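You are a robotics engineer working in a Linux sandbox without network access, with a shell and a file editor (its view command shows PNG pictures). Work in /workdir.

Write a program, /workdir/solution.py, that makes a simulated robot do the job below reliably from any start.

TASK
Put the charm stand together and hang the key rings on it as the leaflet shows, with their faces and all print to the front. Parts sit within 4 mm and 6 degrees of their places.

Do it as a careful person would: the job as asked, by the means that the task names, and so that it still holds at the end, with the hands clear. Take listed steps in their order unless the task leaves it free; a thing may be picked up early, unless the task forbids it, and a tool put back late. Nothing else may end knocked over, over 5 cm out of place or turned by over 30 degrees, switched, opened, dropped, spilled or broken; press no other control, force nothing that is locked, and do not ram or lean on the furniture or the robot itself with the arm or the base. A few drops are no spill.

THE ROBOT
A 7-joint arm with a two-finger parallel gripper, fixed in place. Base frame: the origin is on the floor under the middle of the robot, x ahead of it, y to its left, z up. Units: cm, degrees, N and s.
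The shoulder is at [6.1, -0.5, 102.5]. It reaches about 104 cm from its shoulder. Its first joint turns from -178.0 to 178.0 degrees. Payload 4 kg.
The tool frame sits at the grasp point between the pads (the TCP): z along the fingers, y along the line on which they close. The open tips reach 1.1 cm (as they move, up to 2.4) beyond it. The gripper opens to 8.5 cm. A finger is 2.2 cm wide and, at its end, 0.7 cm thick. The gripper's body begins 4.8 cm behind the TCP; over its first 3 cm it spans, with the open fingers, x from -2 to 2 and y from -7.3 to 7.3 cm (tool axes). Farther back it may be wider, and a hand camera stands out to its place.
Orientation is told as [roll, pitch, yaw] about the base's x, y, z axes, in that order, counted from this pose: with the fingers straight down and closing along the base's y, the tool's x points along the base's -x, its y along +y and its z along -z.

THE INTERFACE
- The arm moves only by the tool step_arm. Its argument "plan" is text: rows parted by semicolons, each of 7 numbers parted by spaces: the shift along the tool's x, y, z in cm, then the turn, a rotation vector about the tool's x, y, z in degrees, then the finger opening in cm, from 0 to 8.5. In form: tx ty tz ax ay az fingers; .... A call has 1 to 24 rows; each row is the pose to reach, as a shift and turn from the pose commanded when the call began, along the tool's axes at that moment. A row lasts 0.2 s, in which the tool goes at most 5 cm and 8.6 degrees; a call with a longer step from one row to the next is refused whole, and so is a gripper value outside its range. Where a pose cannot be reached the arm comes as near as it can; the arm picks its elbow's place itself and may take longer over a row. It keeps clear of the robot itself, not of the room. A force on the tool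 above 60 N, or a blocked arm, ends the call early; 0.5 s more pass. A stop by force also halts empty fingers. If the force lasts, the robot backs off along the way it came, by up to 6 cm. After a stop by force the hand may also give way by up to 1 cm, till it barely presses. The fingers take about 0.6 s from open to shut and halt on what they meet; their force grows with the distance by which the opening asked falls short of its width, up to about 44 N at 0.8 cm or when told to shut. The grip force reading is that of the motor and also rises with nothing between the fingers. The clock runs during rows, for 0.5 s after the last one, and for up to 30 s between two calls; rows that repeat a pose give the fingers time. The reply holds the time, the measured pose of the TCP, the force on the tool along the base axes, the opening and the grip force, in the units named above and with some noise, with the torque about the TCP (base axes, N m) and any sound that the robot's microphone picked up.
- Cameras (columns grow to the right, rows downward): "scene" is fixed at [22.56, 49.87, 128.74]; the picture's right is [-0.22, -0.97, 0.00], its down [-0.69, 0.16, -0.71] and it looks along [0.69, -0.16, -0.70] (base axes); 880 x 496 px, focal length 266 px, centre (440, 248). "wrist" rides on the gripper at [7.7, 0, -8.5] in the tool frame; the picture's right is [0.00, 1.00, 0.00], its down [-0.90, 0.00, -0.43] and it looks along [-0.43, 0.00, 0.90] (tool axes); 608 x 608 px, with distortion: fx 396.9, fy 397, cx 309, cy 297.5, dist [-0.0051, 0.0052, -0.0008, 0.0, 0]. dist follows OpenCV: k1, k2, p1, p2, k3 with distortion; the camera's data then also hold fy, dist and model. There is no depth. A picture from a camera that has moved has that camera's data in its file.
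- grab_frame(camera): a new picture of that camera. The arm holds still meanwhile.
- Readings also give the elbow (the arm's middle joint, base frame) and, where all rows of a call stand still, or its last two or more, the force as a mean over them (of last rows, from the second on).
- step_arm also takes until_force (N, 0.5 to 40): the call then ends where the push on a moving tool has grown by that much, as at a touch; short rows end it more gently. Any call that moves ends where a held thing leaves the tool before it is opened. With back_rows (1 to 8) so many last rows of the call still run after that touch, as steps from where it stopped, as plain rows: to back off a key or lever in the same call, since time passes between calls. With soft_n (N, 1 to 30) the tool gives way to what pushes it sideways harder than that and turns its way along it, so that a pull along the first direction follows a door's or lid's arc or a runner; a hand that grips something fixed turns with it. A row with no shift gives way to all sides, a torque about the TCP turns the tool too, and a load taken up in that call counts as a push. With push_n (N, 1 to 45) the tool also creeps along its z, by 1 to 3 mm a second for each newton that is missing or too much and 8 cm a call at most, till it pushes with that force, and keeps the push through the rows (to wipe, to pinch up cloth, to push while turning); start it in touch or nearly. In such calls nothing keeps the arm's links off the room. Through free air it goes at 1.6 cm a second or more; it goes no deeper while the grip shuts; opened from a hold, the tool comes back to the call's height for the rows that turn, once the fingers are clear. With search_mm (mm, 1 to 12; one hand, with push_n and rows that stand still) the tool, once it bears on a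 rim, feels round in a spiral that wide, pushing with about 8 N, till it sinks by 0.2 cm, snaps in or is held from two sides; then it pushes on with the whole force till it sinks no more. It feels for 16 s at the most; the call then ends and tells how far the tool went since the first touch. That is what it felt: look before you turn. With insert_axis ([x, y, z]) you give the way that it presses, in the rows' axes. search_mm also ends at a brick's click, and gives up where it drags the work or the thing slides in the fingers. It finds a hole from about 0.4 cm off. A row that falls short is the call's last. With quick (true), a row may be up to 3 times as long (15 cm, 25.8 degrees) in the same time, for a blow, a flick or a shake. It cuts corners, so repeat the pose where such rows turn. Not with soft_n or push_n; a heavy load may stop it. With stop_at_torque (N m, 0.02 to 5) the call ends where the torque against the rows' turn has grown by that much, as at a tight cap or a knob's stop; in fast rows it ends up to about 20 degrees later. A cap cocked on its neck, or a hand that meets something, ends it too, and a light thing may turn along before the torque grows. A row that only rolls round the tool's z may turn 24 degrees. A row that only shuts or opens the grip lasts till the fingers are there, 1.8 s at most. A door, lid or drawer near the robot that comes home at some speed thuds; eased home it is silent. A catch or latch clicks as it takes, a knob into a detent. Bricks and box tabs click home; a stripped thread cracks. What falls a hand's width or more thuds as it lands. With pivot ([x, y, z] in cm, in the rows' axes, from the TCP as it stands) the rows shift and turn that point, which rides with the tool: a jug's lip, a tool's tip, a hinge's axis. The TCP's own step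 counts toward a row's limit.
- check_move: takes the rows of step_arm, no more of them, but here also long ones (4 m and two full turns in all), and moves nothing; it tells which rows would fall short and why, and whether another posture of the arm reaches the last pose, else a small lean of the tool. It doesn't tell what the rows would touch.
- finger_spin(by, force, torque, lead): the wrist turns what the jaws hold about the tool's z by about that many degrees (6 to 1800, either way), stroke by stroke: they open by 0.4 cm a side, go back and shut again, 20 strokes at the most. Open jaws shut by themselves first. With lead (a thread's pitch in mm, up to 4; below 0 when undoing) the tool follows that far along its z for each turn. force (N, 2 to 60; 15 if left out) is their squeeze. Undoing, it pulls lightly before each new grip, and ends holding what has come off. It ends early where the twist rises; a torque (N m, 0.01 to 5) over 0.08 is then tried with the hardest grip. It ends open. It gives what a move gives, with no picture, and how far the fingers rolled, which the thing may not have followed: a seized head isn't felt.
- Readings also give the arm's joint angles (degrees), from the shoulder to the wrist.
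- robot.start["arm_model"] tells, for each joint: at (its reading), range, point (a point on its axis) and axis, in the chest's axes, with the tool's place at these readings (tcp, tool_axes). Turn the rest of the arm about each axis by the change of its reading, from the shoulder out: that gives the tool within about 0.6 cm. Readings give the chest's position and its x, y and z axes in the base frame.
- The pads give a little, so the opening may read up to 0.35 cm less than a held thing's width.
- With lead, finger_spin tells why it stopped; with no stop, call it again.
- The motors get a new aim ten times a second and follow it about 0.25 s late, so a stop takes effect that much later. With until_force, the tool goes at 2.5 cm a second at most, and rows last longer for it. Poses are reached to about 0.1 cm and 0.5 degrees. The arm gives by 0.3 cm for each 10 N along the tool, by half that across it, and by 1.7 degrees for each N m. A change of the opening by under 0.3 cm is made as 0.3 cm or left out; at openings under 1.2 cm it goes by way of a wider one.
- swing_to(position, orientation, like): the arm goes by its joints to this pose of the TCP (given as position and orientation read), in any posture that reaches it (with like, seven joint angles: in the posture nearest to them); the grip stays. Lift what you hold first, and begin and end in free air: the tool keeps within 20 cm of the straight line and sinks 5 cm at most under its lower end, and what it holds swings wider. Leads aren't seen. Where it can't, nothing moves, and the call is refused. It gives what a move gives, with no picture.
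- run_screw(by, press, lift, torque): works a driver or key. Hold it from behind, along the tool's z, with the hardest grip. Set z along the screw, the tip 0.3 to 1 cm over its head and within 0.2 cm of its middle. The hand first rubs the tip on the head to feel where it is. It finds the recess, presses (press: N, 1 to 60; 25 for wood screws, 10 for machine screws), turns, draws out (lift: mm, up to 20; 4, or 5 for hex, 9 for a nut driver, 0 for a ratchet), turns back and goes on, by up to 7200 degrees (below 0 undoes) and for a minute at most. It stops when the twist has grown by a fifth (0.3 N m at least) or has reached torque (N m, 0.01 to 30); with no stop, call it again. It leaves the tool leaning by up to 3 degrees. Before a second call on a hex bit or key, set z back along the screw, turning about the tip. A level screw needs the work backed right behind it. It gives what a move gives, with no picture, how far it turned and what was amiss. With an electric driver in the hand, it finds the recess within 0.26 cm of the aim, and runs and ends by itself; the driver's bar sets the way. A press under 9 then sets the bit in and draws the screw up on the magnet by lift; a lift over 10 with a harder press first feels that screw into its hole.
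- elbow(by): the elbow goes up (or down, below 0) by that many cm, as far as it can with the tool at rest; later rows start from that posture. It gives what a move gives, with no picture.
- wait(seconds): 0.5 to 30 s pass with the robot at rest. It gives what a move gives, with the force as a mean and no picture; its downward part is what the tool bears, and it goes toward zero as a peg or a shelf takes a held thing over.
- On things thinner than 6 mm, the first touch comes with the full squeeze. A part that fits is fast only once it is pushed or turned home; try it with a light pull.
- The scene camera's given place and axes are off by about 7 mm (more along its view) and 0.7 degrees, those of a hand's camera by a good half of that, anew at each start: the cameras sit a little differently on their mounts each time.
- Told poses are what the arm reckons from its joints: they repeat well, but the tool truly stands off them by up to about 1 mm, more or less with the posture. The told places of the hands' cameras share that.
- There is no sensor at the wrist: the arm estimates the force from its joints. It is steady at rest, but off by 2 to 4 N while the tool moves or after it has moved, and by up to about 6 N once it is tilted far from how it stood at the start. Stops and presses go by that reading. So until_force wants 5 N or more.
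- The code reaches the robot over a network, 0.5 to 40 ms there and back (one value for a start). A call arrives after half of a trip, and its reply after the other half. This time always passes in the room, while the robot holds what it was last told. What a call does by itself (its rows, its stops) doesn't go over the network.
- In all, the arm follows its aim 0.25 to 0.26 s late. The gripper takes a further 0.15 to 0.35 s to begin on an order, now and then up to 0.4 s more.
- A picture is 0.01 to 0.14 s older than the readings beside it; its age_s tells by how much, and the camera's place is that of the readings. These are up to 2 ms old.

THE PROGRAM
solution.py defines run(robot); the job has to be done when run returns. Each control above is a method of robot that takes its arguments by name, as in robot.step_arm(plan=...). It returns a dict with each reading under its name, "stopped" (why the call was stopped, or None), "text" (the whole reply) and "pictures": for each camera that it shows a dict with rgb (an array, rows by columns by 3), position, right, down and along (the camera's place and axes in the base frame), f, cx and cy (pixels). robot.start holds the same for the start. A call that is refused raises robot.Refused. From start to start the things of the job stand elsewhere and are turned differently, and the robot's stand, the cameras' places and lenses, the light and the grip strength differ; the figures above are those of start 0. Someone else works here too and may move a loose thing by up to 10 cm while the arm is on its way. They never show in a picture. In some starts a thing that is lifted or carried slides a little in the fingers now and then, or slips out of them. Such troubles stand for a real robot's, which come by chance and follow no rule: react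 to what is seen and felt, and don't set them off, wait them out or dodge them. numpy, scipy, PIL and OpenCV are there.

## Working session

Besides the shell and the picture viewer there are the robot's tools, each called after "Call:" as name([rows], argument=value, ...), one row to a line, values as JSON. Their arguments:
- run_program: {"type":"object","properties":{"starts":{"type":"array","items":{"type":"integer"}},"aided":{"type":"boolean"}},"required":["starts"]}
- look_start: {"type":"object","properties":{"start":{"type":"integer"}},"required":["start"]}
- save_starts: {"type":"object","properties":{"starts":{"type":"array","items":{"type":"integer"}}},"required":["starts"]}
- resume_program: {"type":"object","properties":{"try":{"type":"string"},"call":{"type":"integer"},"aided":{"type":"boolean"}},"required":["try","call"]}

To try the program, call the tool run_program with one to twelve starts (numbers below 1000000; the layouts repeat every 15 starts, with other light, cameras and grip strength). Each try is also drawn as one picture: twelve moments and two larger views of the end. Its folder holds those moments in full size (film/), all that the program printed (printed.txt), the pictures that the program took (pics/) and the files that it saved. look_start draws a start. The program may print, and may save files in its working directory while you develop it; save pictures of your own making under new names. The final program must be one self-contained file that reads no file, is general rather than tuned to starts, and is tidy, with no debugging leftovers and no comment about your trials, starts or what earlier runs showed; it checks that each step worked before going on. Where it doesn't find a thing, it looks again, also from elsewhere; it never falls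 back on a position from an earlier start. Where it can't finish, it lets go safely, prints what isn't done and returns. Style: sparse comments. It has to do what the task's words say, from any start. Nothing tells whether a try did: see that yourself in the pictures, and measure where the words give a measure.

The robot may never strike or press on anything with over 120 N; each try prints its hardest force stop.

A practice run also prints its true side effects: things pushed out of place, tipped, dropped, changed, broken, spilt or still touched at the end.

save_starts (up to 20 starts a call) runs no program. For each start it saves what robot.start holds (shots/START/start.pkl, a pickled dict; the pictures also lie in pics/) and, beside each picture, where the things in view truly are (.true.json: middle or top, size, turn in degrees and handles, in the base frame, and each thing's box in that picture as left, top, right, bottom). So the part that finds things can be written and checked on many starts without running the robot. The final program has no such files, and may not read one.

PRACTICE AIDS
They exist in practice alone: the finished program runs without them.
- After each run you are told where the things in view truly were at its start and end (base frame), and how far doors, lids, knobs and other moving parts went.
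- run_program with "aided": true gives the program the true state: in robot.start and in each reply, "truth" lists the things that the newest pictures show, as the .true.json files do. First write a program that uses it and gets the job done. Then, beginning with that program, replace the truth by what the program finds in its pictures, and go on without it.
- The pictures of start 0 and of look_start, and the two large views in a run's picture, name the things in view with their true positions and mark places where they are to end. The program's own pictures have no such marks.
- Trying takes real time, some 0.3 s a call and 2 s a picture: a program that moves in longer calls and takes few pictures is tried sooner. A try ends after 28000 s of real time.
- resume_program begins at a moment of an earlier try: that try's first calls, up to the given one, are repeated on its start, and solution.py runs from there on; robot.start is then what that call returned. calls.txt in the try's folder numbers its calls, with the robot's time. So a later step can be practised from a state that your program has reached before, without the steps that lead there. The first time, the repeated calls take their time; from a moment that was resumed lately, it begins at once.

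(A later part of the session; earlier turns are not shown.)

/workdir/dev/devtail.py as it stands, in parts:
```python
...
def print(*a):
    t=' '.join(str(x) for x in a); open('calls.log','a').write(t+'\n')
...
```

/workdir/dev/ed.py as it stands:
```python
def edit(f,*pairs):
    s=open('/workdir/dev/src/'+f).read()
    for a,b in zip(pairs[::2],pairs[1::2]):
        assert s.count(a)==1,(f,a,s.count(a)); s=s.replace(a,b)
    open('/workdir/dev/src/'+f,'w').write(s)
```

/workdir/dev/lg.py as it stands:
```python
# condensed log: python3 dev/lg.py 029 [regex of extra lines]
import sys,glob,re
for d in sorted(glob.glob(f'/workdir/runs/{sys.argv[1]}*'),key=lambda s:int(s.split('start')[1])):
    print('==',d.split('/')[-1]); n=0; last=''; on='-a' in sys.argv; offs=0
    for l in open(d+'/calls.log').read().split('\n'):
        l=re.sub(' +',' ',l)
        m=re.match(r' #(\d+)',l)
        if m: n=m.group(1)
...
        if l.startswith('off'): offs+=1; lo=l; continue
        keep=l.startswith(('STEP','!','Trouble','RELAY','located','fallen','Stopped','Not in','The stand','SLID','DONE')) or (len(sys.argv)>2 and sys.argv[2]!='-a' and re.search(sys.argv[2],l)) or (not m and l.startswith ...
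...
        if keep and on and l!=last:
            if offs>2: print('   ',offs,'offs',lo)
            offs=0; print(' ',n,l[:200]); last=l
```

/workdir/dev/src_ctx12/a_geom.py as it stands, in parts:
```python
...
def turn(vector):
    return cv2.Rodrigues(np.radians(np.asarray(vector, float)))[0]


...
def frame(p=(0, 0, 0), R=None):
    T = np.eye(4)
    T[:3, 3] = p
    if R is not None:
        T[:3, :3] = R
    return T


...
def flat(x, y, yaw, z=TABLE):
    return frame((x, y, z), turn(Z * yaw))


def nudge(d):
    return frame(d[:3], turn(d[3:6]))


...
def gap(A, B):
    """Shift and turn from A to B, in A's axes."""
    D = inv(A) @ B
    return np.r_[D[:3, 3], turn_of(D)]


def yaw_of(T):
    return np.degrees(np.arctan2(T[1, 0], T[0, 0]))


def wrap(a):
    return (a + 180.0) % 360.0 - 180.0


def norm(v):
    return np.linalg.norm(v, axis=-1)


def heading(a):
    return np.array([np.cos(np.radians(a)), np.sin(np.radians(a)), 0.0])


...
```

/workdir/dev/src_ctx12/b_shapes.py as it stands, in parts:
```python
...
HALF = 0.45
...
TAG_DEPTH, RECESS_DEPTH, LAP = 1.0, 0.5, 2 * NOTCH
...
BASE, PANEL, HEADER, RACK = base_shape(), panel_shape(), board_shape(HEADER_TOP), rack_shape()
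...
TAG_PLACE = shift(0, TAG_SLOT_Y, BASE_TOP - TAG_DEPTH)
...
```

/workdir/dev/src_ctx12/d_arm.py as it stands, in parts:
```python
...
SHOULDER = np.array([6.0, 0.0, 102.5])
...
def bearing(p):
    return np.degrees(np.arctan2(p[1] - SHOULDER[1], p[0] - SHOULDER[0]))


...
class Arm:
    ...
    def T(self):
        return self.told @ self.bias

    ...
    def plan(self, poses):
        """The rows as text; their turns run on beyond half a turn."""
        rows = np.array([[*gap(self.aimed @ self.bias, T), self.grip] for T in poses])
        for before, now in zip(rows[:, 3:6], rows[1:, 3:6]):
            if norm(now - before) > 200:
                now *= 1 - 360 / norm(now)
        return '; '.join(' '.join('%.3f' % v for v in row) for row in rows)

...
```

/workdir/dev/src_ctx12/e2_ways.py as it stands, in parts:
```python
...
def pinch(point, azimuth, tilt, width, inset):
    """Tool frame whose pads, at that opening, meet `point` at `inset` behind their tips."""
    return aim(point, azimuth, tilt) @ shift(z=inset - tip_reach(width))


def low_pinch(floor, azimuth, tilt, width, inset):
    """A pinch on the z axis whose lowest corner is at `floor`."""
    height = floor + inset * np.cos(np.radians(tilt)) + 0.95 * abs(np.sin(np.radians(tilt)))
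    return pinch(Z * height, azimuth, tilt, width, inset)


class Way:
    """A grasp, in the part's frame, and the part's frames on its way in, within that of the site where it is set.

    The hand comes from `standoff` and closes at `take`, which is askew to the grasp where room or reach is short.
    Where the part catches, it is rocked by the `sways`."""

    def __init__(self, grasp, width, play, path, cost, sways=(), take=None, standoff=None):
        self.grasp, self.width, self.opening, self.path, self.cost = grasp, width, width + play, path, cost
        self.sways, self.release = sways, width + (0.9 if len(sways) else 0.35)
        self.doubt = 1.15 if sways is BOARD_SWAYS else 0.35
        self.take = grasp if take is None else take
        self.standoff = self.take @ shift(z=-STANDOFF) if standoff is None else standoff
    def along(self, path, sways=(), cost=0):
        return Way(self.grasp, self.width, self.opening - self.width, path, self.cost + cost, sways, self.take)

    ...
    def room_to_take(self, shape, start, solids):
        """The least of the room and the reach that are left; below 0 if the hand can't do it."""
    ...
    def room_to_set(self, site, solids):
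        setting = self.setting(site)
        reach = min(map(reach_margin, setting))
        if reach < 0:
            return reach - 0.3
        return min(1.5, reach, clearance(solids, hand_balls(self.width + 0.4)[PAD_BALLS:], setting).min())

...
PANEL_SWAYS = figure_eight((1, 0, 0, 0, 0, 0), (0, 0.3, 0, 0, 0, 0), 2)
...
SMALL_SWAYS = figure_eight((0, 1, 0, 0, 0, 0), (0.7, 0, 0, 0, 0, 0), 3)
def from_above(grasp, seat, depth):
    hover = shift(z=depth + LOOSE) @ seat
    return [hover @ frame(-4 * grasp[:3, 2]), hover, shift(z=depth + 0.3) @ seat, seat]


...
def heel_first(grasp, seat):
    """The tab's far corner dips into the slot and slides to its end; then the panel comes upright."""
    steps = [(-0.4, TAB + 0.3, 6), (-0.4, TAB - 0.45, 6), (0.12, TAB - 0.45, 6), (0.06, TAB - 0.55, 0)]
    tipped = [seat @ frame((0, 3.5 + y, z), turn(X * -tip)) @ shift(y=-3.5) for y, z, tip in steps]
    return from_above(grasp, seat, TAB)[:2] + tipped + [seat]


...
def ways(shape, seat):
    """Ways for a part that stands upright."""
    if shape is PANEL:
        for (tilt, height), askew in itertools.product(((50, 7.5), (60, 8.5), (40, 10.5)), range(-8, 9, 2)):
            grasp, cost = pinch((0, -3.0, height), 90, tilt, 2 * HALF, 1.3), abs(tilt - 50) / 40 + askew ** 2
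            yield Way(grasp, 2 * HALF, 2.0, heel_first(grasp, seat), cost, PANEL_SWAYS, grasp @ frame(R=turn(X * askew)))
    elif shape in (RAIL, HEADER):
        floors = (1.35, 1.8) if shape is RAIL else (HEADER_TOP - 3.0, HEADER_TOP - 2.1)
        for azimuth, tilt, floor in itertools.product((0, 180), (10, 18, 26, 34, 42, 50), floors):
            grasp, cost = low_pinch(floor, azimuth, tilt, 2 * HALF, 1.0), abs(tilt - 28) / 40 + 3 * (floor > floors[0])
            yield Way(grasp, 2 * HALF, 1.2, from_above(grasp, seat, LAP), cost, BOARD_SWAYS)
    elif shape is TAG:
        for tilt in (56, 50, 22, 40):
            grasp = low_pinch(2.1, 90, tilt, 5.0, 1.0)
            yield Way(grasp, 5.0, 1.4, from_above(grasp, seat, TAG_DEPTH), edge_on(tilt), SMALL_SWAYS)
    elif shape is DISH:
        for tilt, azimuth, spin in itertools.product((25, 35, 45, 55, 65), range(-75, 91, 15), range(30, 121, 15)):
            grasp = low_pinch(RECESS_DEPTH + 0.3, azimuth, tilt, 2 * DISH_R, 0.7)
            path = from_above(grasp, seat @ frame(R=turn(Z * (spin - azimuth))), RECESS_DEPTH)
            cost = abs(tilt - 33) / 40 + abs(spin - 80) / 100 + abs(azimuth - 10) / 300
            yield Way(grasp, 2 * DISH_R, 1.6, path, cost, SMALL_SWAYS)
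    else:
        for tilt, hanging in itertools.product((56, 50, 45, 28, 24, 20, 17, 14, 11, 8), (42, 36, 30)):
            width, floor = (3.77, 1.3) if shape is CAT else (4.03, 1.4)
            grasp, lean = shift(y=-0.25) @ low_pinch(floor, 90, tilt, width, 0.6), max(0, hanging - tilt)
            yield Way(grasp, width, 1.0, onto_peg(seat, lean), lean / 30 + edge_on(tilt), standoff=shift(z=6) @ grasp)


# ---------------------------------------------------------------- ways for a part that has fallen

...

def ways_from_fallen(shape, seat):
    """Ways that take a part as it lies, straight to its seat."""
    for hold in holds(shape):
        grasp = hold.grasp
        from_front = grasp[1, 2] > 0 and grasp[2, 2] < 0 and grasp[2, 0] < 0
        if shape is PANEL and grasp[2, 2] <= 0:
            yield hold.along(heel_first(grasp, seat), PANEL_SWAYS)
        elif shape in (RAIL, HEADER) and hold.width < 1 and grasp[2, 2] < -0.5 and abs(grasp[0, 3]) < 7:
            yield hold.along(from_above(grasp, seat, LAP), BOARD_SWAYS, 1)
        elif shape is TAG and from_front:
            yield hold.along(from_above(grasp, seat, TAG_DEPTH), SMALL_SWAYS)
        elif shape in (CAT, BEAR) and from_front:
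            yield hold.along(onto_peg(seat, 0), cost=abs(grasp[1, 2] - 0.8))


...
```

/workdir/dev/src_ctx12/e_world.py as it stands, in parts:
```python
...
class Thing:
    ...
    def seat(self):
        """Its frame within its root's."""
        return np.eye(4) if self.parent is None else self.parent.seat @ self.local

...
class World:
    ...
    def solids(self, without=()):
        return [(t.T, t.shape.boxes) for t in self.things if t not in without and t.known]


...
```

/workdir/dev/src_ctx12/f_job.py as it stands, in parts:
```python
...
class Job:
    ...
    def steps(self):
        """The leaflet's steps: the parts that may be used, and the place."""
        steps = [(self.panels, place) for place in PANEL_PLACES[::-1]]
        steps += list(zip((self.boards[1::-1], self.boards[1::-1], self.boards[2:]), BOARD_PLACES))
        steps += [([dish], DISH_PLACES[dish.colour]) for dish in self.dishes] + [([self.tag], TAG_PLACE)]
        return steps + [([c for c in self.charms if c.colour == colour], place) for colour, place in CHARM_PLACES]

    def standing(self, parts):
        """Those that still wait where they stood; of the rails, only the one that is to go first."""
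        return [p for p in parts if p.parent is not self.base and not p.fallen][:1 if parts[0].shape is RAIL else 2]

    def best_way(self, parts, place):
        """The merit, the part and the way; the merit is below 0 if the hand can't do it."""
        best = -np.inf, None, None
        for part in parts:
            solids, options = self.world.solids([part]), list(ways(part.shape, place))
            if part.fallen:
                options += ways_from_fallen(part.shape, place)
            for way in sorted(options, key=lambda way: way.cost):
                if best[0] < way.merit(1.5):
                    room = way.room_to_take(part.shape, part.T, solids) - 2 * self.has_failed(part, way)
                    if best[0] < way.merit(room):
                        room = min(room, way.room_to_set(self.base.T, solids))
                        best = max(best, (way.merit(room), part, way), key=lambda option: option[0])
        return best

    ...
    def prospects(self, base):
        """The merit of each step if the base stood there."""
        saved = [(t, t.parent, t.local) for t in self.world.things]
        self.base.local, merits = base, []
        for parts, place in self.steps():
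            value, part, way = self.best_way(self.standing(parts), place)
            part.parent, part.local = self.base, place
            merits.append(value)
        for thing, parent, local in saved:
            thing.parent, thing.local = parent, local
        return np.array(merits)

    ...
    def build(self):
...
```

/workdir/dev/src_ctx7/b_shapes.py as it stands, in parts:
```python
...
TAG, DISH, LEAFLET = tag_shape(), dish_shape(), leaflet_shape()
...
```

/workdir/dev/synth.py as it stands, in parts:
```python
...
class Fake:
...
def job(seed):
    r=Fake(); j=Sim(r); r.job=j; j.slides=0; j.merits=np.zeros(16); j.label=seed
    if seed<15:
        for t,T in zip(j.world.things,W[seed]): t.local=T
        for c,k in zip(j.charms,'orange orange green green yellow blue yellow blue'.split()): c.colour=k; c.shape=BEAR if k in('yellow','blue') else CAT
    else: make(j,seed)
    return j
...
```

```bash
cd /workdir/dev && export OMP_NUM_THREADS=1 && python3 - <<'E'
from ed import edit
edit('f_job.py',"""            if part.fallen:
                options += ways_from_fallen(part.shape, place)
""","""            if part.fallen or part in self.panels:
                options += [way.along(way.path, way.sways, 300 * (not part.fallen)) for way in ways_from_fallen(part.shape, place)]
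""","value, part, way = self.best_way(self.standing(parts), place)","value, part, _ = self.best_way(self.standing(parts), place)")
E
cat > t101.py <<'E'
from synth import *
for i in list(range(15))+[27]:
    j=job(i); B=j.tag_block.T; p=j.tag
    sol=j.world.solids([p]); best=max(((w.room_to_take(TAG,p.T,sol),round(w.cost,1)) for w in ways(TAG,TAG_PLACE)),key=lambda o:(min(o[0],.5),-o[1]))
    print(i,'r %.0f skew %.0f'%(norm(B[:2,3]-SHOULDER[:2]),wrap(yaw_of(B)+90-bearing(B[:3,3]))),'%.2f %s'%best)
E
python3 t101.py & python3 synth.py 18,19,22,28 x -v > s_a.log 2>&1; wait; grep -E "^[0-9]+ (ok|BAD)|STEP side|Trouble" s_a.log
```

```text
0 r 63 skew 41 1.50 0
1 r 52 skew 48 1.50 0
2 r 54 skew 30 1.50 0
3 r 62 skew 70 1.50 0
4 r 70 skew 15 1.50 0
5 r 67 skew 18 1.50 0
6 r 67 skew 60 1.50 0
7 r 69 skew 50 1.50 0
8 r 67 skew 72 1.50 0
9 r 56 skew 58 1.50 0
10 r 67 skew 21 1.50 0
11 r 75 skew 4 1.50 0
12 r 64 skew 76 1.50 0
13 r 65 skew 47 1.50 0
14 r 60 skew 63 1.50 0
27 r 71 skew 100 -3.72 0.2
STEP side panel 1.5 tilt 50 0.9 0.0
STEP side panel 0.0 tilt 45 6.0 302.1
18 ok 16 slides 1 merit 0.00@8 low 0.4@11 skew 38 [] [] 58s
STEP side panel 0.23 tilt 60 0.9 4.2
STEP side panel 0.0 tilt 90 6.0 301.4
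19 ok 16 slides 3 merit 0.00@1 low 0.4@11 skew 43 [] [] 74s
STEP side panel 1.07 tilt 50 0.9 0.0
STEP side panel 0.0 tilt 90 6.0 301.4
22 ok 16 slides 2 merit 0.00@1 low 0.2@8 skew 38 [] [] 71s
STEP side panel 0.21 tilt 50 0.9 4.0
STEP side panel 0.0 tilt 75 6.0 301.4
28 ok 16 slides 1 merit 0.00@1 low 1.4@0 skew 40 [] [] 47s
```

```bash
cd /workdir/dev && cat x11.py | head -70; cat build.py; cat rl.sh
```

```text
# DEV: whole job with injected drops. DROPS(n) -> steps to drop at, LAST = last step
def inject(j,which,rows):
    rng=np.random.default_rng(int(abs(LOG.start['pictures']['scene']['position'][0]*1000))); st=dict(load=None,left=None,done=set()); which=which(rng)
    class R:
        def __getattr__(s,n): return getattr(LOG,n)
        def step_arm(s,plan,**o):
            if j.load is not st['load']:
                st['load']=j.load; st['left']=None
                if j.load is not None and j.k not in st['done'] and j.k in which: st['done'].add(j.k); st['left']=int(rng.integers(*rows))
            R_=plan.split('; ')
            if st['left'] is not None:
                if st['left']<len(R_):
                    k=min(st['left'],19); st['left']=None; w='%.2f'%min(8.5,j.arm.span+1.0)
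                    R_=R_[:k]+[' '.join(r.split()[:6]+[w]) for r in (R_[k:]+R_[-1:]*4)[:4]]
                    LOG.step_arm(plan='; '.join(R_)); print('! INJECT',j.load.name)
                    return LOG.step_arm(plan='0 0 0 0 0 0 0')
                st['left']-=len(R_)
            return LOG.step_arm(plan=plan,**o)
    j.arm.robot=R()
class End(BaseException): pass
_init,_persist,_locate=Job.__init__,Job.persist,Job.locate
def init(j,robot):
    global J; _init(j,robot); J=j; j.k=-1; j.n=0; inject(j,DROPS,ROWS)
def persist(j,step,*args):
    if step.__name__=='assemble':
        j.k+=1
        if j.k>LAST: raise End()
    return _persist(j,step,*args)
def locate(j,part):
    _locate(j,part); j.extra=(j.world.things.index(part),part.T[:3,3]); save(j,'L%d'%j.n); j.n+=1
Job.__init__,Job.persist,Job.locate=init,persist,locate
_job=run
def run(robot):
    import traceback
    try: _job(robot); print('DONE')
    except End: J.rise(); print('DONE')
    except Exception: print('! CRASH',traceback.format_exc()[-900:])
    finally: save(J,'end'); robot.grab_frame(camera='scene')
import sys,glob,base64
args=sys.argv[1:]
src=''.join(open(f).read() for f in sorted(glob.glob('/workdir/dev/src/*.py'),key=lambda f:f.split('/')[-1].replace('2_','z').replace('3_','zz')))
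if args and args[0]!='final':
    if args[0]!='-': src+='\n'+open(args[0]).read()
    src+='\nSTATE=%r\n'%(base64.b64encode(open(args[1],'rb').read()) if len(args)>1 else None)
    src+=open('/workdir/dev/devtail.py').read()
else:
    import re; src=re.sub(r'(?m)^ *debug\(.*\n','',src)
open('/workdir/solution.py','w').write(src)
compile(src,'s','exec')
#!/bin/bash
# recovery log
for d in $(ls -d /workdir/runs/$1* | sort -t t -k3 -n); do python3 /workdir/dev/lg.py $(basename $d) "INJECT|located|RELAY|STEP|Trouble|^!|Stopped${3:+|$3}" | grep -v ' fallen '| awk '{k=$0; sub(/^ *[0-9]+ /,"",k); if (k ~ /^Trouble|posture/ && s[k]++>1) next; print}' | cut -c1-110 | head -${2:-30}; done
```

```bash
cd /workdir && (cat dev/x11.py; echo "DROPS=lambda rng: ()"; echo "LAST=2"; echo "ROWS=(5,17)"; cat <<'E'
_ways=ways
def ways(shape,seat):
    if shape is PANEL and J.k==1 and J.panels[0].parent is not J.panels[1].parent: return []
    return _ways(shape,seat)
E
) > /tmp/x.py; python3 dev/build.py /tmp/x.py; cat dev/score.py
```

```text
# true end offsets in the base's frame (aided runs): python3 dev/score.py 021 [-v]
exec(open('/workdir/dev/m1.py').read())
PL=[('panel',P@shift(z=10.95)) for P in PANEL_PLACES]+[('rail',P@shift(0,-1.35,1.6)) for P in BOARD_PLACES[:2]]+[('header',BOARD_PLACES[2]@shift(z=3.9))]
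PL+=[(c+' clay',P@shift(z=1.1)) for c,P in DISH_PLACES.items()]+[('price tag',TAG_PLACE@shift(z=2.1))]+[(c+(' cat' if i<4 else ' bear'),P@shift(z=2.93)) for i,(c,P) in enumerate(CHARM_PLACES)]
def offsets(truth):
    b=[t for t in truth if 'base' in t['name']][0]; out=[]
    yaw=b['yaw']; ps=[t['centre'] for t in truth if 'panel' in t['name']]
    if len(ps)==2:
        d=np.subtract(*ps); y2=np.degrees(np.arctan2(d[1],d[0])); y2=yaw+(y2-yaw+90)%180-90
        if abs(y2-yaw)<1: yaw=(yaw+y2)/2
    B=flat(*b['centre'][:2],yaw)
    for n,P in PL:
        c=[t for t in truth if n in t['name']]
        if not c: out.append((n,None)); continue
        t=min(c,key=lambda t:norm(carry(inv(B),t['centre'])-P[:3,3]))
        out.append((n,np.r_[carry(inv(B),t['centre'])-P[:3,3],0 if 'clay' in n else wrap(t['yaw']-yaw),t['tilt']]))
    return out
if __name__=='__main__':
  for d in sorted(glob.glob(f'/workdir/runs/{sys.argv[1]}*'),key=lambda s:int(s.split('start')[1])):
    if not glob.glob(d+'/log.pkl'): print(d,'no log'); continue
    L=pickle.load(open(d+'/log.pkl','rb')); print(d.split('/')[-1],end=' ')
    sc=[i for i,(n,k,r) in enumerate(L) if n=='grab_frame' and k['camera']=='scene']
    for i in (sc if '-a' in sys.argv else sc[-1:]):
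        print('  ',i,'; '.join('%s %s'%(n,'?' if e is None else ' '.join('%.2g'%v for v in e.round(2))) for k,(n,e) in enumerate(offsets(L[i][2]['truth'])) if (e is None or ('-v' in sys.argv and k>7) or norm(e[:3])>.3 or abs(e[3:]).max()>3.5) and (e is None or norm(e[:3])<4 or i==sc[-1] and not (n=='yellow bear' and abs(abs(e[0])-10)<.5))))
```

Call:
run_program(starts=[4,5,12,13,7], aided=true)

```text
start 4: the program ran to its end; ended at 191 s after 110 calls; force stops 0; side effects: none; picture: runs/040_start4/film.png
truly, at the start (base frame, cm): slotted stand base middle [66.1, 30.3, 75.2], turned 40.0 degrees; stepped side panel middle [81.0, 14.9, 85.4], turned -17.0 degrees; stepped side panel middle [88.2, 12.7, 85.4], turned -17.0 degrees; peg rail middle [42.5, 33.9, 76.1], turned 48.0 degrees; peg rail middle [38.0, 37.9, 76.1], turned 48.0 degrees; header sign middle [32.5, 42.8, 78.4], turned 48.0 degrees; price tag middle [75.6, -2.4, 76.5], turned -77.0 degrees; pink clay dish middle [67.7, 6.2, 75.1], turned -79.0 degrees; green clay dish middle [79.6, -16.0, 75.1], turned 131.0 degrees; orange cat key ring middle [42.6, 11.9, 77.3], turned -47.0 degrees; green cat key ring middle [55.4, -1.6, 77.3], turned -47.0 degrees; orange cat key ring middle [46.9, 7.4, 77.3], turned -47.0 degrees; green cat key ring middle [51.1, 2.9, 77.3], turned -47.0 degrees; blue bear key ring middle [51.2, 11.5, 77.3], turned -47.0 degrees; yellow bear key ring middle [55.5, 7.0, 77.3], turned -47.0 degrees; blue bear key ring middle [59.7, 2.5, 77.3], turned -47.0 degrees
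truly, at the end (base frame, cm): slotted stand base middle [66.4, 32.5, 75.2], turned -19.0 degrees; stepped side panel middle [78.0, 31.6, 85.4], turned -19.0 degrees; stepped side panel middle [56.9, 39.0, 85.4], turned -19.0 degrees; peg rail middle [42.5, 33.9, 76.1], turned 48.0 degrees; peg rail middle [66.0, 31.2, 86.4], turned -19.0 degrees; header sign middle [32.5, 42.8, 78.4], turned 48.0 degrees; price tag middle [75.6, -2.4, 76.5], turned -77.0 degrees; pink clay dish middle [67.7, 6.2, 75.1], turned -79.0 degrees; green clay dish middle [79.6, -16.0, 75.1], turned 131.0 degrees; orange cat key ring middle [42.6, 11.9, 77.3], turned -47.0 degrees; green cat key ring middle [55.4, -1.6, 77.3], turned -47.0 degrees; orange cat key ring middle [46.9, 7.4, 77.3], turned -47.0 degrees; green cat key ring middle [51.1, 2.9, 77.3], turned -47.0 degrees; blue bear key ring middle [51.2, 11.5, 77.3], turned -47.0 degrees; yellow bear key ring middle [55.5, 7.0, 77.3], turned -47.0 degrees; blue bear key ring middle [59.7, 2.5, 77.3], turned -47.0 degrees

start 5: the program ran to its end; ended at 197 s after 109 calls; force stops 0; side effects: none; picture: runs/040_start5/film.png
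truly, at the start (base frame, cm): slotted stand base middle [63.7, 38.6, 75.2], turned -28.0 degrees; stepped side panel middle [82.3, 22.7, 85.4], turned -20.0 degrees; stepped side panel middle [89.4, 20.2, 85.4], turned -20.0 degrees; peg rail middle [40.5, 43.8, 76.1], turned 49.0 degrees; peg rail middle [36.0, 47.8, 76.1], turned 49.0 degrees; header sign middle [30.5, 52.6, 78.4], turned 49.0 degrees; price tag middle [70.6, 15.5, 76.5], turned -58.0 degrees; pink clay dish middle [63.3, 11.8, 75.1], turned -65.0 degrees; green clay dish middle [74.7, -6.3, 75.1], turned 152.0 degrees; orange cat key ring middle [38.2, 30.1, 77.3], turned -49.0 degrees; green cat key ring middle [50.4, 16.1, 77.3], turned -49.0 degrees; orange cat key ring middle [42.2, 25.4, 77.3], turned -49.0 degrees; green cat key ring middle [46.3, 20.7, 77.3], turned -49.0 degrees; blue bear key ring middle [46.8, 29.4, 77.3], turned -49.0 degrees; yellow bear key ring middle [50.8, 24.7, 77.3], turned -49.0 degrees; blue bear key ring middle [54.9, 20.0, 77.3], turned -49.0 degrees
truly, at the end (base frame, cm): slotted stand base middle [63.8, 38.5, 75.2], turned -14.0 degrees; stepped side panel middle [75.4, 38.7, 85.4], turned -14.0 degrees; stepped side panel middle [53.7, 44.0, 85.4], turned -13.0 degrees; peg rail middle [40.5, 43.8, 76.1], turned 49.0 degrees; peg rail middle [63.5, 37.2, 86.4], turned -14.0 degrees; header sign middle [30.5, 52.6, 78.4], turned 49.0 degrees; price tag middle [70.6, 15.5, 76.5], turned -58.0 degrees; pink clay dish middle [63.3, 11.8, 75.1], turned -65.0 degrees; green clay dish middle [74.7, -6.3, 75.1], turned 152.0 degrees; orange cat key ring middle [38.2, 30.1, 77.3], turned -49.0 degrees; green cat key ring middle [50.4, 16.1, 77.3],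 turned -49.0 degrees; orange cat key ring middle [42.2, 25.4, 77.3], turned -49.0 degrees; green cat key ring middle [46.3, 20.7, 77.3], turned -49.0 degrees; blue bear key ring middle [46.8, 29.4, 77.3], turned -49.0 degrees; yellow bear key ring middle [50.8, 24.7, 77.3], turned -49.0 degrees; blue bear key ring middle [54.9, 20.0, 77.3], turned -49.0 degrees

start 12: the program ran to its end; ended at 190 s after 100 calls; force stops 0; side effects: none; picture: runs/040_start12/film.png
truly, at the start (base frame, cm): slotted stand base middle [65.3, 41.8, 75.2], turned -49.0 degrees; stepped side panel middle [74.8, 20.4, 85.4], turned -26.0 degrees; stepped side panel middle [81.6, 17.0, 85.4], turned -26.0 degrees; peg rail middle [46.2, 48.1, 76.1], turned 48.0 degrees; peg rail middle [41.7, 52.2, 76.1], turned 48.0 degrees; header sign middle [36.3, 57.1, 78.4], turned 48.0 degrees; price tag middle [69.3, 9.0, 76.5], turned -6.0 degrees; pink clay dish middle [76.3, -2.1, 75.1], turned -163.0 degrees; green clay dish middle [53.7, 29.6, 75.1], turned 95.0 degrees; orange cat key ring middle [34.2, 24.1, 77.3], turned -37.0 degrees; green cat key ring middle [49.1, 12.9, 77.3], turned -37.0 degrees; orange cat key ring middle [39.2, 20.3, 77.3], turned -37.0 degrees; green cat key ring middle [44.1, 16.6, 77.3], turned -37.0 degrees; blue bear key ring middle [42.8, 25.1, 77.3], turned -37.0 degrees; yellow bear key ring middle [47.7, 21.4, 77.3], turned -37.0 degrees; blue bear key ring middle [52.7, 17.7, 77.3], turned -37.0 degrees
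truly, at the end (base frame, cm): slotted stand base middle [62.5, 40.7, 75.2], turned -14.0 degrees; stepped side panel middle [74.1, 41.0, 85.4], turned -14.0 degrees; stepped side panel middle [52.3, 46.3, 85.4], turned -14.0 degrees; peg rail middle [46.2, 48.1, 76.1], turned 48.0 degrees; peg rail middle [62.2, 39.4, 86.4], turned -14.0 degrees; header sign middle [36.3, 57.1, 78.4], turned 48.0 degrees; price tag middle [69.3, 9.0, 76.5], turned -6.0 degrees; pink clay dish middle [76.3, -2.1, 75.1], turned -163.0 degrees; green clay dish middle [53.7, 29.6, 75.1], turned 95.0 degrees; orange cat key ring middle [34.2, 24.1, 77.3], turned -37.0 degrees; green cat key ring middle [49.1, 12.9, 77.3], turned -37.0 degrees; orange cat key ring middle [39.2, 20.3, 77.3], turned -37.0 degrees; green cat key ring middle [44.1, 16.6, 77.3], turned -37.0 degrees; blue bear key ring middle [42.8, 25.1, 77.3], turned -37.0 degrees; yellow bear key ring middle [47.7, 21.4, 77.3], turned -37.0 degrees; blue bear key ring middle [52.7, 17.7, 77.3], turned -37.0 degrees

start 13: the program ran to its end; ended at 205 s after 104 calls; force stops 0; side effects: none; picture: runs/040_start13/film.png
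truly, at the start (base frame, cm): slotted stand base middle [71.5, 28.0, 75.2], turned -127.0 degrees; stepped side panel middle [75.6, 6.4, 85.4], turned -42.0 degrees; stepped side panel middle [81.2, 1.3, 85.4], turned -42.0 degrees; peg rail middle [48.4, 34.0, 76.1], turned 51.0 degrees; peg rail middle [43.8, 37.8, 76.1], turned 51.0 degrees; header sign middle [38.1, 42.4, 78.4], turned 51.0 degrees; price tag middle [70.0, -8.8, 76.5], turned -51.0 degrees; pink clay dish middle [73.8, -18.7, 75.1], turned -19.0 degrees; green clay dish middle [89.3, -4.4, 75.1], turned 52.0 degrees; orange cat key ring middle [41.0, 12.5, 77.3], turned -43.0 degrees; green cat key ring middle [54.6, -0.2, 77.3], turned -43.0 degrees; orange cat key ring middle [45.6, 8.2, 77.3], turned -43.0 degrees; green cat key ring middle [50.1, 4.0, 77.3], turned -43.0 degrees; blue bear key ring middle [49.7, 12.6, 77.3], turned -43.0 degrees; yellow bear key ring middle [54.2, 8.4, 77.3], turned -43.0 degrees; blue bear key ring middle [58.7, 4.1, 77.3], turned -43.0 degrees
truly, at the end (base frame, cm): slotted stand base middle [65.5, 26.3, 75.2], turned -33.0 degrees; stepped side panel middle [76.6, 22.8, 85.4], turned -32.0 degrees; stepped side panel middle [57.7, 34.8, 85.4], turned -33.0 degrees; peg rail middle [48.4, 34.0, 76.1], turned 51.0 degrees; peg rail middle [64.8, 25.1, 86.4], turned -33.0 degrees; header sign middle [38.1, 42.4, 78.4], turned 51.0 degrees; price tag middle [70.0, -8.8, 76.5], turned -51.0 degrees; pink clay dish middle [73.8, -18.7, 75.1], turned -19.0 degrees; green clay dish middle [89.3, -4.4, 75.1], turned 52.0 degrees; orange cat key ring middle [41.0, 12.5, 77.3], turned -43.0 degrees; green cat key ring middle [54.6, -0.2, 77.3], turned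 -43.0 degrees; orange cat key ring middle [45.6, 8.2, 77.3], turned -43.0 degrees; green cat key ring middle [50.1, 4.0, 77.3], turned -43.0 degrees; blue bear key ring middle [49.7, 12.6, 77.3], turned -43.0 degrees; yellow bear key ring middle [54.2, 8.4, 77.3], turned -43.0 degrees; blue bear key ring middle [58.7, 4.1, 77.3], turned -43.0 degrees

start 7: the program ran to its end; ended at 186 s after 103 calls; force stops 0; side effects: none; picture: runs/040_start7/film.png
truly, at the start (base frame, cm): slotted stand base middle [68.8, 32.1, 75.2], turned -49.0 degrees; stepped side panel middle [82.6, 15.4, 85.4], turned -41.0 degrees; stepped side panel middle [88.3, 10.4, 85.4], turned -41.0 degrees; peg rail middle [40.6, 40.1, 76.1], turned 46.0 degrees; peg rail middle [36.3, 44.3, 76.1], turned 46.0 degrees; header sign middle [31.1, 49.4, 78.4], turned 46.0 degrees; price tag middle [75.0, 3.8, 76.5], turned -37.0 degrees; pink clay dish middle [83.5, -1.2, 75.1], turned 68.0 degrees; green clay dish middle [63.6, -0.9, 75.1], turned -90.0 degrees; orange cat key ring middle [43.6, 25.4, 77.3], turned -55.0 degrees; green cat key ring middle [54.2, 10.1, 77.3], turned -55.0 degrees; orange cat key ring middle [47.1, 20.3, 77.3], turned -55.0 degrees; green cat key ring middle [50.6, 15.2, 77.3], turned -55.0 degrees; blue bear key ring middle [52.0, 23.7, 77.3], turned -55.0 degrees; yellow bear key ring middle [55.6, 18.6, 77.3], turned -55.0 degrees; blue bear key ring middle [59.1, 13.5, 77.3], turned -55.0 degrees
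truly, at the end (base frame, cm): slotted stand base middle [66.8, 36.0, 75.2], turned -15.0 degrees; stepped side panel middle [78.4, 36.0, 85.4], turned -15.0 degrees; stepped side panel middle [56.7, 41.8, 85.4], turned -14.0 degrees; peg rail middle [40.6, 40.1, 76.1], turned 46.0 degrees; peg rail middle [66.4, 34.7, 86.4], turned -15.0 degrees; header sign middle [31.1, 49.4, 78.4], turned 46.0 degrees; price tag middle [75.0, 3.8, 76.5], turned -37.0 degrees; pink clay dish middle [83.5, -1.2, 75.1], turned 68.0 degrees; green clay dish middle [63.6, -0.9, 75.1], turned -90.0 degrees; orange cat key ring middle [43.6, 25.4, 77.3], turned -55.0 degrees; green cat key ring middle [54.2, 10.1, 77.3], turned -55.0 degrees; orange cat key ring middle [47.1, 20.3, 77.3], turned -55.0 degrees; green cat key ring middle [50.6, 15.2, 77.3], turned -55.0 degrees; blue bear key ring middle [52.0, 23.7, 77.3], turned -55.0 degrees; yellow bear key ring middle [55.6, 18.6, 77.3], turned -55.0 degrees; blue bear key ring middle [59.1, 13.5, 77.3], turned -55.0 degrees
```

```bash
cd /workdir && dev/rl.sh 040 40 'off|load|SLID' | cut -c1-100 | awk '/^runs|^040|start/ {print; next} {print}' | head -130
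```

```text
== 040_start4
== 040_start5
== 040_start7
== 040_start12
== 040_start13
```

```bash
cd /workdir && cat dev/lg.py; ls runs/040_start4; head -5 runs/040_start4/printed.txt; cat dev/devtail.py
```

```text
# condensed log: python3 dev/lg.py 029 [regex of extra lines]
import sys,glob,re
for d in sorted(glob.glob(f'/workdir/runs/{sys.argv[1]}*'),key=lambda s:int(s.split('start')[1])):
    print('==',d.split('/')[-1]); n=0; last=''; on='-a' in sys.argv; offs=0
    for l in open(d+'/calls.log').read().split('\n'):
        l=re.sub(' +',' ',l)
        m=re.match(r' #(\d+)',l)
        if m: n=m.group(1)
        if l.startswith(('!','Trouble','SLID')): on=True
        if l.startswith('off'): offs+=1; lo=l; continue
        keep=l.startswith(('STEP','!','Trouble','RELAY','located','fallen','Stopped','Not in','The stand','SLID','DONE')) or (len(sys.argv)>2 and sys.argv[2]!='-a' and re.search(sys.argv[2],l)) or (not m and l.startswith((' File','  ','Trace')) or 'Error' in l)
        if l.startswith('! DROP') or l.startswith('Trouble the load sl'): keep='DROP' in l and 'INJECT' not in last
        if keep and on and l!=last:
            if offs>2: print('   ',offs,'offs',lo)
            offs=0; print(' ',n,l[:200]); last=l
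calls.log
calls.txt
end.pkl
film
film.png
log.pkl
pics
printed.txt
solution.py

# DEV ONLY
import pickle as _pk, time as _tm
class _Log:
    def __init__(s, r):
        if 'arm_model' not in r.start: r.start.update(_pk.loads(_b64.b64decode(STATE))['start'])
        s._r=r; s.start=r.start; s.Refused=r.Refused; s.log=[('start',{},r.start)]
    def __getattr__(s, n):
        f=getattr(s._r,n)
        def g(**k):
            r=f(**k); s.log.append((n,k,r))
            if n!='grab_frame' and n!='check_move':
                ex=[l for l in r['text'].split('\n') if not l.startswith(('mean f','joints allow','time','position','orientation','ft_','width','grasp_f','joint','elbow','chest'))]
                open('calls.log','a').write('  #%d %s%s t=%.0f p=%s w=%.2f F=%s q=%s %s'%(len(s.log)-1,n[:5],''.join(' %s=%s'%(a,b) for a,b in k.items() if a not in('plan','insert_axis','position','orientation','like','pivot')),r['time'],r['position'],r['width'],[round(x) for x in r['ft_force']],[int(a) for a in r['joint angles']] if n=='swing_to' or k.get('plan','').count(';')>9 else '',' | '.join(ex))+'\n')
            return r
        return g
_run=run
def run(robot):
    global LOG
    LOG=_Log(robot)
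    try: _run(LOG)
    finally: _pk.dump(LOG.log,open('log.pkl','wb'))
def print(*a):
    t=' '.join(str(x) for x in a); open('calls.log','a').write(t+'\n')
def debug(*a): print(*a)
np.set_printoptions(suppress=True,linewidth=200,legacy='1.25')
import base64 as _b64
def save(job,name):
    th=job.world.things; ix=lambda t: None if t is None else (th.index(t) if t in th else 'arm')
    a=job.arm
    st=dict(things=[(t.name,t.local,ix(t.parent),t.colour) for t in th],places=[t.place for t in th],arm=(a.mount,a.lens,a.bias,a.grip),load=ix(job.load),extra=getattr(job,'extra',None),start={k:v for k,v in LOG.start.items() if k in('arm_model',)})
    _pk.dump(st,open(name+'.pkl','wb')); print('SAVED',name,'at call',len(LOG.log)-1)
def restore(job,st=None):
    st=st or _pk.loads(_b64.b64decode(STATE)); th=job.world.things; a=job.arm
    while len(th)<len(st['things']): job.world.add('pot',POT)
    ob=lambda i: None if i is None else (a if i=='arm' else th[i])
    for t,(n,l,p,c) in zip(th,st['things']): t.name,t.local,t.parent,t.colour=n,l,ob(p),c
    PL=[p for _,p in CHARM_PLACES]+PANEL_PLACES+BOARD_PLACES+list(DISH_PLACES.values())+[TAG_PLACE]
    for t,p in zip(th,st.get('places',[t.local if t.parent is job.base else None for t in th])): t.place=None if p is None else min(PL,key=lambda q:np.abs(q-p).sum())
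    for c in job.charms: c.shape=BEAR if c.colour in('yellow','blue') else CAT
    a.mount,a.lens,a.bias,a.grip=st['arm']; job.load=ob(st['load']); job.extra=st['extra']
```

```bash
cd /workdir && for s in 4 5 12 13 7; do echo == $s; awk '/^STEP/{n++} n==2' runs/040_start$s/calls.log | grep -E "^(STEP|load|held|off|seen|look|!|SLID)" | tr -s ' ' | cut -c1-100; done
```

```text
== 4
STEP side panel 0.0 tilt 75 6.0 301.4
look panel holder [ 0.05 -0.15 -0.03 -0.07 0.05 -0.14] 0.79 380
held [-0.08 0.01 -0. -0.21 -0.28 0.15] 6.0
load [-0.1 -0.02 0.02 -0.31 0.62 0.09] 0.63 364 6.0
look base [ 0.06 -0.11 0.03 0.11 0.01 -0.21] 0.86 271
load [-0.07 -0. 0.01 -0.3 0.18 -0.08] 0.69 364 6.0
look base [ 0.01 -0.01 0.01 0.06 0.01 0.18] 0.75 232
load [-0.1 -0.01 0.01 -0.42 0.48 0.02] 0.65 364 6.0
off [ 0.09 0.07 0.05 0.11 -0.35 0.04]
look base [-0.03 -0.03 -0.05 0.01 0.15 -0.08] 0.87 740
seen side panel [ 0.02 0. -0.01 -0.1 0.22 -0.16] 0.88 338
== 5
STEP side panel 0.0 tilt 75 6.0 301.4
look panel holder [ 0.08 0. 0.12 -0. 0.04 0.09] 0.89 397
held [-0.01 0.03 0.04 -0.15 0.04 0.09] 5.99
load [-0.02 -0. -0.01 -0.03 -0.07 -0.19] 0.78 362 5.99
look base [ 0.22 0.09 0.14 -0.02 -0.02 -0.08] 0.94 284
load [-0.02 0. -0.01 -0.01 -0.07 -0.15] 0.81 362 5.99
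look base [-0.12 -0.02 0.02 0.04 -0.01 0.04] 0.93 280
load [-0.02 0. -0.01 -0.02 -0.06 -0.14] 0.79 362 5.99
off [ 0.04 0.04 -0.03 -0.11 -0.14 0.24]
look base [ 0.02 0.03 -0.03 -0.07 -0.1 -0.11] 0.95 762
seen side panel [-0.01 -0.01 0. -0.07 0.07 0.23] 0.98 338
== 12
STEP side panel 0.0 tilt 75 6.0 301.4
look panel holder [ 0.01 0.11 0. 0. 0.13 -0.22] 0.87 392
held [-0.03 -0. 0.04 -0.28 -0.01 0.12] 5.99
load [-0.05 -0.01 0.04 -0.12 -0.12 -0.02] 0.73 364 5.99
look base [ 0.12 0.15 -0.02 0.08 0.02 -0.07] 0.94 310
load [-0.04 -0.01 0.04 -0.13 -0.15 0.07] 0.72 364 5.99
look base [-0.03 0.02 0.02 0.07 0.01 0.18] 0.91 294
load [-0.05 -0.01 0.04 -0.15 -0.12 0.08] 0.74 364 5.99
off [ 0.11 -0.02 0.04 -0.11 -0.37 -0.13]
look base [ 0.01 -0.02 -0.02 -0.03 0.16 -0.11] 0.94 759
seen side panel [ 0.01 -0. -0. -0.1 0.1 -0.31] 0.96 335
== 13
STEP side panel 0.0 tilt 75 6.0 301.4
look panel holder [ 0.24 -0.14 -0.03 -0.02 0.05 -0.24] 0.85 396
held [-0.06 0.1 -0.01 -0.07 0.02 0.14] 5.99
load [-0.03 0. 0.01 0.24 -0.23 -0.05] 0.6 362 5.99
look base [ 0.29 -0.06 0.04 0.03 0.01 -0.43] 0.76 273
load [-0.02 0. 0.06 0.25 -0.31 -0.06] 0.75 362 5.99
look base [ 0.23 -0.03 -0.05 0.06 0.02 0.31] 0.71 279
load [-0.01 0.01 0.06 0.23 -0.24 -0. ] 0.7 363 5.99
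off [ 0.2 0.11 1.92 -0.07 -0.65 -0.19]
off [-0.12 -0.01 1.93 -0.02 0.25 0.11]
off [-0.22 -0.02 0.04 0.01 0.75 -0.09]
look base [-0.28 0.01 -0.02 0.03 0. 0.08] 0.84 760
seen side panel [ 0.01 0. -0.01 -0.03 0.15 -0.39] 0.86 337
== 7
STEP side panel 0.0 tilt 75 6.0 301.4
look panel holder [0.05 0.05 0.01 0. 0.04 0.01] 0.84 388
held [ 0. -0.01 0.07 0.03 -0.16 -0.23] 6.01
load [-0.01 -0.01 0.03 0.16 0.11 -0.15] 0.69 364 6.01
look base [ 0.07 0.05 -0.02 0.04 0.02 -0.18] 0.93 305
load [ 0.01 -0. 0.03 0.24 -0.14 -0.07] 0.74 364 6.01
look base [-0.01 -0.05 0. 0.02 0.03 0.06] 0.89 286
load [ 0. -0.01 0.04 0.18 0.06 -0.06] 0.72 364 6.01
off free [ 0.05 0.05 -0.03 -0.1 -0.17 -0.04]
look base [-0.05 0.07 0.01 0.05 -0.01 0.02] 0.87 407
look base [ 0.04 -0.01 -0.05 -0.12 0.05 -0.09] 0.92 769
seen side panel [ 0.02 0. -0.02 -0. 0.17 0.09] 0.95 338
```

```bash
cd /workdir/dev && export OMP_NUM_THREADS=1 && python3 - <<'E'
from ed import edit
edit('f_job.py',"""                options += [way.along(way.path, way.sways, 300 * (not part.fallen)) for way in ways_from_fallen(part.shape, place)]
""","""                options += further_ways(part.shape, place)
""")
edit('e2_ways.py',"""        for (tilt, height), askew in itertools.product(((50, 7.5), (60, 8.5), (40, 10.5)), range(-8, 9, 2)):
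            grasp, cost = pinch((0, -3.0, height), 90, tilt, 2 * HALF, 1.3), abs(tilt - 50) / 40 + askew ** 2
            yield Way(grasp, 2 * HALF, 2.0, heel_first(grasp, seat), cost, PANEL_SWAYS, grasp @ frame(R=turn(X * askew)))
""","""        for tilt, height in ((50, 7.5), (60, 8.5), (40, 10.5)):
            grasp = pinch((0, -3.0, height), 90, tilt, 2 * HALF, 1.3)
            yield Way(grasp, 2 * HALF, 2.0, heel_first(grasp, seat), abs(tilt - 50) / 40, PANEL_SWAYS)
""",'''def ways_from_fallen(shape, seat):
    """Ways that take a part as it lies, straight to its seat."""''','''def further_ways(shape, seat):
    """Ways that take a part as it lies or stands, by one of its holds, straight to its seat."""''',
"ways for a part that has fallen","ways for a part that has fallen or is hard to reach",
"which is askew to the grasp where room or reach is short.","which is askew to the grasp where the part is to roll into it.")
E
grep -n ways_from_fallen src/*
(python3 synth.py 30 40 > s_a.log 2>&1 &  python3 synth.py 40 50 > s_b.log 2>&1; wait); cat s_a.log s_b.log
```

```text
Still running in the background as job /tmp/bash_jobs.1000/4b42d97ed955 (pid 12271).
```

```bash
cat /tmp/bash_jobs.1000/4b42d97ed955/stdout /tmp/bash_jobs.1000/4b42d97ed955/stderr
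```

```text
30 ok 16 slides 1 merit 0.23@8 low 0.4@8 skew 52 [] [] 52s
31 ok 16 slides 1 merit 0.21@11 low 0.4@11 skew 45 [] [] 53s
32 ok 16 slides 1 merit 0.31@2 low 1.1@7 skew 38 [] [] 38s
33 ok 16 slides 2 merit 0.31@2 low 2.6@7 skew 34 [] [] 60s
34 BAD 15 slides 2 merit -3.42@7 low 1.4@0 skew 37 [] ['Trouble: the price tag is where the hand cannot take it.'] 52s
35 BAD 16 slides 0 merit 0.10@8 low 0.2@8 skew 22 ['short@10'] [] 56s
36 ok 16 slides 4 merit 0.21@2 low 0.3@0 skew 49 [] [] 110s
37 ok 16 slides 1 merit 0.18@10 low 1.1@10 skew 37 [] [] 59s
38 BAD 16 slides 1 merit -0.14@10 low 0.4@10 skew 55 [] [] 67s
39 BAD 16 slides 2 merit 0.26@10 low 1.3@10 skew 39 ['short@11'] [] 65s
40 ok 16 slides 2 merit 0.18@10 low 0.4@11 skew 39 [] [] 72s
/workdir/dev/src/f_job.py:353: UserWarning: Gimbal lock detected. Setting third angle to zero since it is not possible to uniquely determine all angles.
  if arm.repose(hub, kind) and arm.reaches(path_poses(ahead(arm.T), 3)):
/workdir/dev/src/d_arm.py:178: UserWarning: Gimbal lock detected. Setting third angle to zero since it is not possible to uniquely determine all angles.
  self.note(self.robot.swing_to(position=T[:3, 3].tolist(), orientation=orientation, like=posture.tolist()))
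41 ok 16 slides 2 merit 0.00@8 low 0.4@11 skew 40 [] [] 80s
42 ok 16 slides 1 merit 0.10@8 low 0.2@8 skew 38 [] [] 63s
43 ok 16 slides 2 merit 0.00@8 low 0.6@10 skew 41 [] [] 76s
44 ok 16 slides 1 merit 0.23@8 low 0.4@8 skew 43 [] [] 57s
45 ok 16 slides 2 merit 0.31@2 low 1.4@0 skew 42 [] [] 58s
46 ok 16 slides 1 merit 0.08@11 low 0.4@8 skew 37 [] [] 73s
47 ok 16 slides 1 merit 0.13@10 low 0.4@8 skew 40 [] [] 60s
48 ok 16 slides 1 merit 0.18@10 low 1.1@10 skew 37 [] [] 48s
49 BAD 15 slides 1 merit -4.06@7 low 2.0@5 skew 36 [] ['Trouble: the price tag is where the hand cannot take it.'] 57s
```

```bash
cd /workdir/dev && export OMP_NUM_THREADS=1 && cat > t101.py <<'E'
from synth import *
def faces(seat):
    for az,tilt,fl in itertools.product((0,180),(30,40,50,60,70),(2.0,2.6)):
        grasp=low_pinch(fl,az,tilt,0.3,0.8)
        yield Way(grasp,0.3,1.6,from_above(grasp,seat,TAG_DEPTH),2,SMALL_SWAYS),(az,tilt,fl)
for i in [27,34,49,0,11]:
    j=job(i); B=j.tag_block.T; p=j.tag
    sol=j.world.solids([p]); best=max(((w.room_to_take(TAG,p.T,sol),round(w.cost,1)) for w in ways(TAG,TAG_PLACE)),key=lambda o:(min(o[0],.5),-o[1]))
    print(i,'r %.0f skew %.0f'%(norm(B[:2,3]-SHOULDER[:2]),wrap(yaw_of(B)+90-bearing(B[:3,3]))),'%.2f %s'%best)
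    r=j.base.T[:3,3]; b=bearing(r); j.base.local=flat(*(SHOULDER+65*heading(b))[:2],b+40-90)
    for parts,place in j.steps()[:7]:
        q=j.standing(parts)[0]; q.parent,q.local=j.base,place
    sol=j.world.solids([p])
    print('   ',[(k,round(float(w.room_to_take(TAG,p.T,sol)),1),round(float(w.room_to_set(j.base.T,sol)),1)) for w,k in faces(TAG_PLACE) if k[2]==2.0])
E
python3 t101.py
```

```text
27 r 71 skew 100 -3.72 0.2
    [((0, 30, 2.0), 1.5, -0.8), ((0, 40, 2.0), 1.5, -0.5), ((0, 50, 2.0), 1.5, -0.8), ((0, 60, 2.0), 1.5, -1.0), ((0, 70, 2.0), 1.2, -1.1), ((180, 30, 2.0), -19.0, -4.2), ((180, 40, 2.0), -24.2, -8.5), ((180, 50, 2.0), -28.9, -12.4), ((180, 60, 2.0), -33.0, -15.9), ((180, 70, 2.0), -36.4, -19.0)]
34 r 72 skew 95 -3.42 0.2
    [((0, 30, 2.0), 1.5, -0.8), ((0, 40, 2.0), 1.5, -0.5), ((0, 50, 2.0), 1.3, -0.8), ((0, 60, 2.0), 0.6, -1.0), ((0, 70, 2.0), -0.5, -1.1), ((180, 30, 2.0), -20.1, -4.2), ((180, 40, 2.0), -25.5, -8.5), ((180, 50, 2.0), -30.2, -12.4), ((180, 60, 2.0), -34.2, -15.9), ((180, 70, 2.0), -37.6, -19.0)]
49 r 71 skew 99 -4.06 0.2
    [((0, 30, 2.0), 1.5, -0.8), ((0, 40, 2.0), 1.5, -0.5), ((0, 50, 2.0), 1.5, -0.8), ((0, 60, 2.0), -0.7, -1.0), ((0, 70, 2.0), -1.0, -1.1), ((180, 30, 2.0), -19.6, -4.2), ((180, 40, 2.0), -24.9, -8.5), ((180, 50, 2.0), -29.6, -12.4), ((180, 60, 2.0), -33.7, -15.9), ((180, 70, 2.0), -37.0, -19.0)]
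0 r 63 skew 41 1.50 0
    [((0, 30, 2.0), 1.5, -0.8), ((0, 40, 2.0), 1.5, -0.5), ((0, 50, 2.0), 0.4, -0.8), ((0, 60, 2.0), -0.8, -1.0), ((0, 70, 2.0), -1.4, -1.1), ((180, 30, 2.0), -6.5, -4.2), ((180, 40, 2.0), -10.7, -8.5), ((180, 50, 2.0), -14.5, -12.4), ((180, 60, 2.0), -18.0, -15.9), ((180, 70, 2.0), -21.1, -19.0)]
11 r 75 skew 4 1.50 0
    [((0, 30, 2.0), -4.9, -0.8), ((0, 40, 2.0), -5.8, -0.5), ((0, 50, 2.0), -7.0, -0.8), ((0, 60, 2.0), -8.5, -1.0), ((0, 70, 2.0), -10.3, -1.1), ((180, 30, 2.0), -7.7, -4.2), ((180, 40, 2.0), -9.3, -8.5), ((180, 50, 2.0), -11.1, -12.4), ((180, 60, 2.0), -13.1, -15.9), ((180, 70, 2.0), -15.1, -19.0)]
```

```bash
cd /workdir/dev && export OMP_NUM_THREADS=1 && cat > t102.py <<'E'
from synth import *
import synth
_s=Fake.step_arm
def st(s,plan,**o):
    n=len(s.notes); goal=s.cmd@nudge(np.array(plan.split('; ')[-1].split(),float)[:6]); r=_s(s,plan,**o)
    if len(s.notes)>n: print('SHORT',[f.name for f in traceback.extract_stack()[-6:-1]],gap(s.cmd,goal).round(1),s.q.round())
    return r
Fake.step_arm=st
m1.debug=lambda *a: print(*a) if a[0] in('STEP','ease','! posture') and j.k in(10,11) else None
j=job(int(sys.argv[1])); j.build()
E
python3 t102.py 35 > s_a.log 2>&1 & python3 t102.py 39 > s_b.log 2>&1; wait; cat s_a.log s_b.log
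```

```text
STEP key ring 0.18 tilt 24 3.77 0.7
SHORT ['grip', 'grip', 'travel', 'move', 'rows'] [-0. -0.  0.  0. -0.  0.] [ 43.  20.  10. 140.  63.  -8. -56.]
STEP key ring 0.21 tilt 28 3.77 0.6
STEP key ring 0.26 tilt 28 3.77 0.8
STEP key ring 1.5 tilt 56 3.77 0.0
SHORT ['persist', 'straighten', 'travel', 'move', 'rows'] [-0. -0.  0.  0. -0. -0.] [-37.  82. -79. 116. 110.  19. -26.]
```

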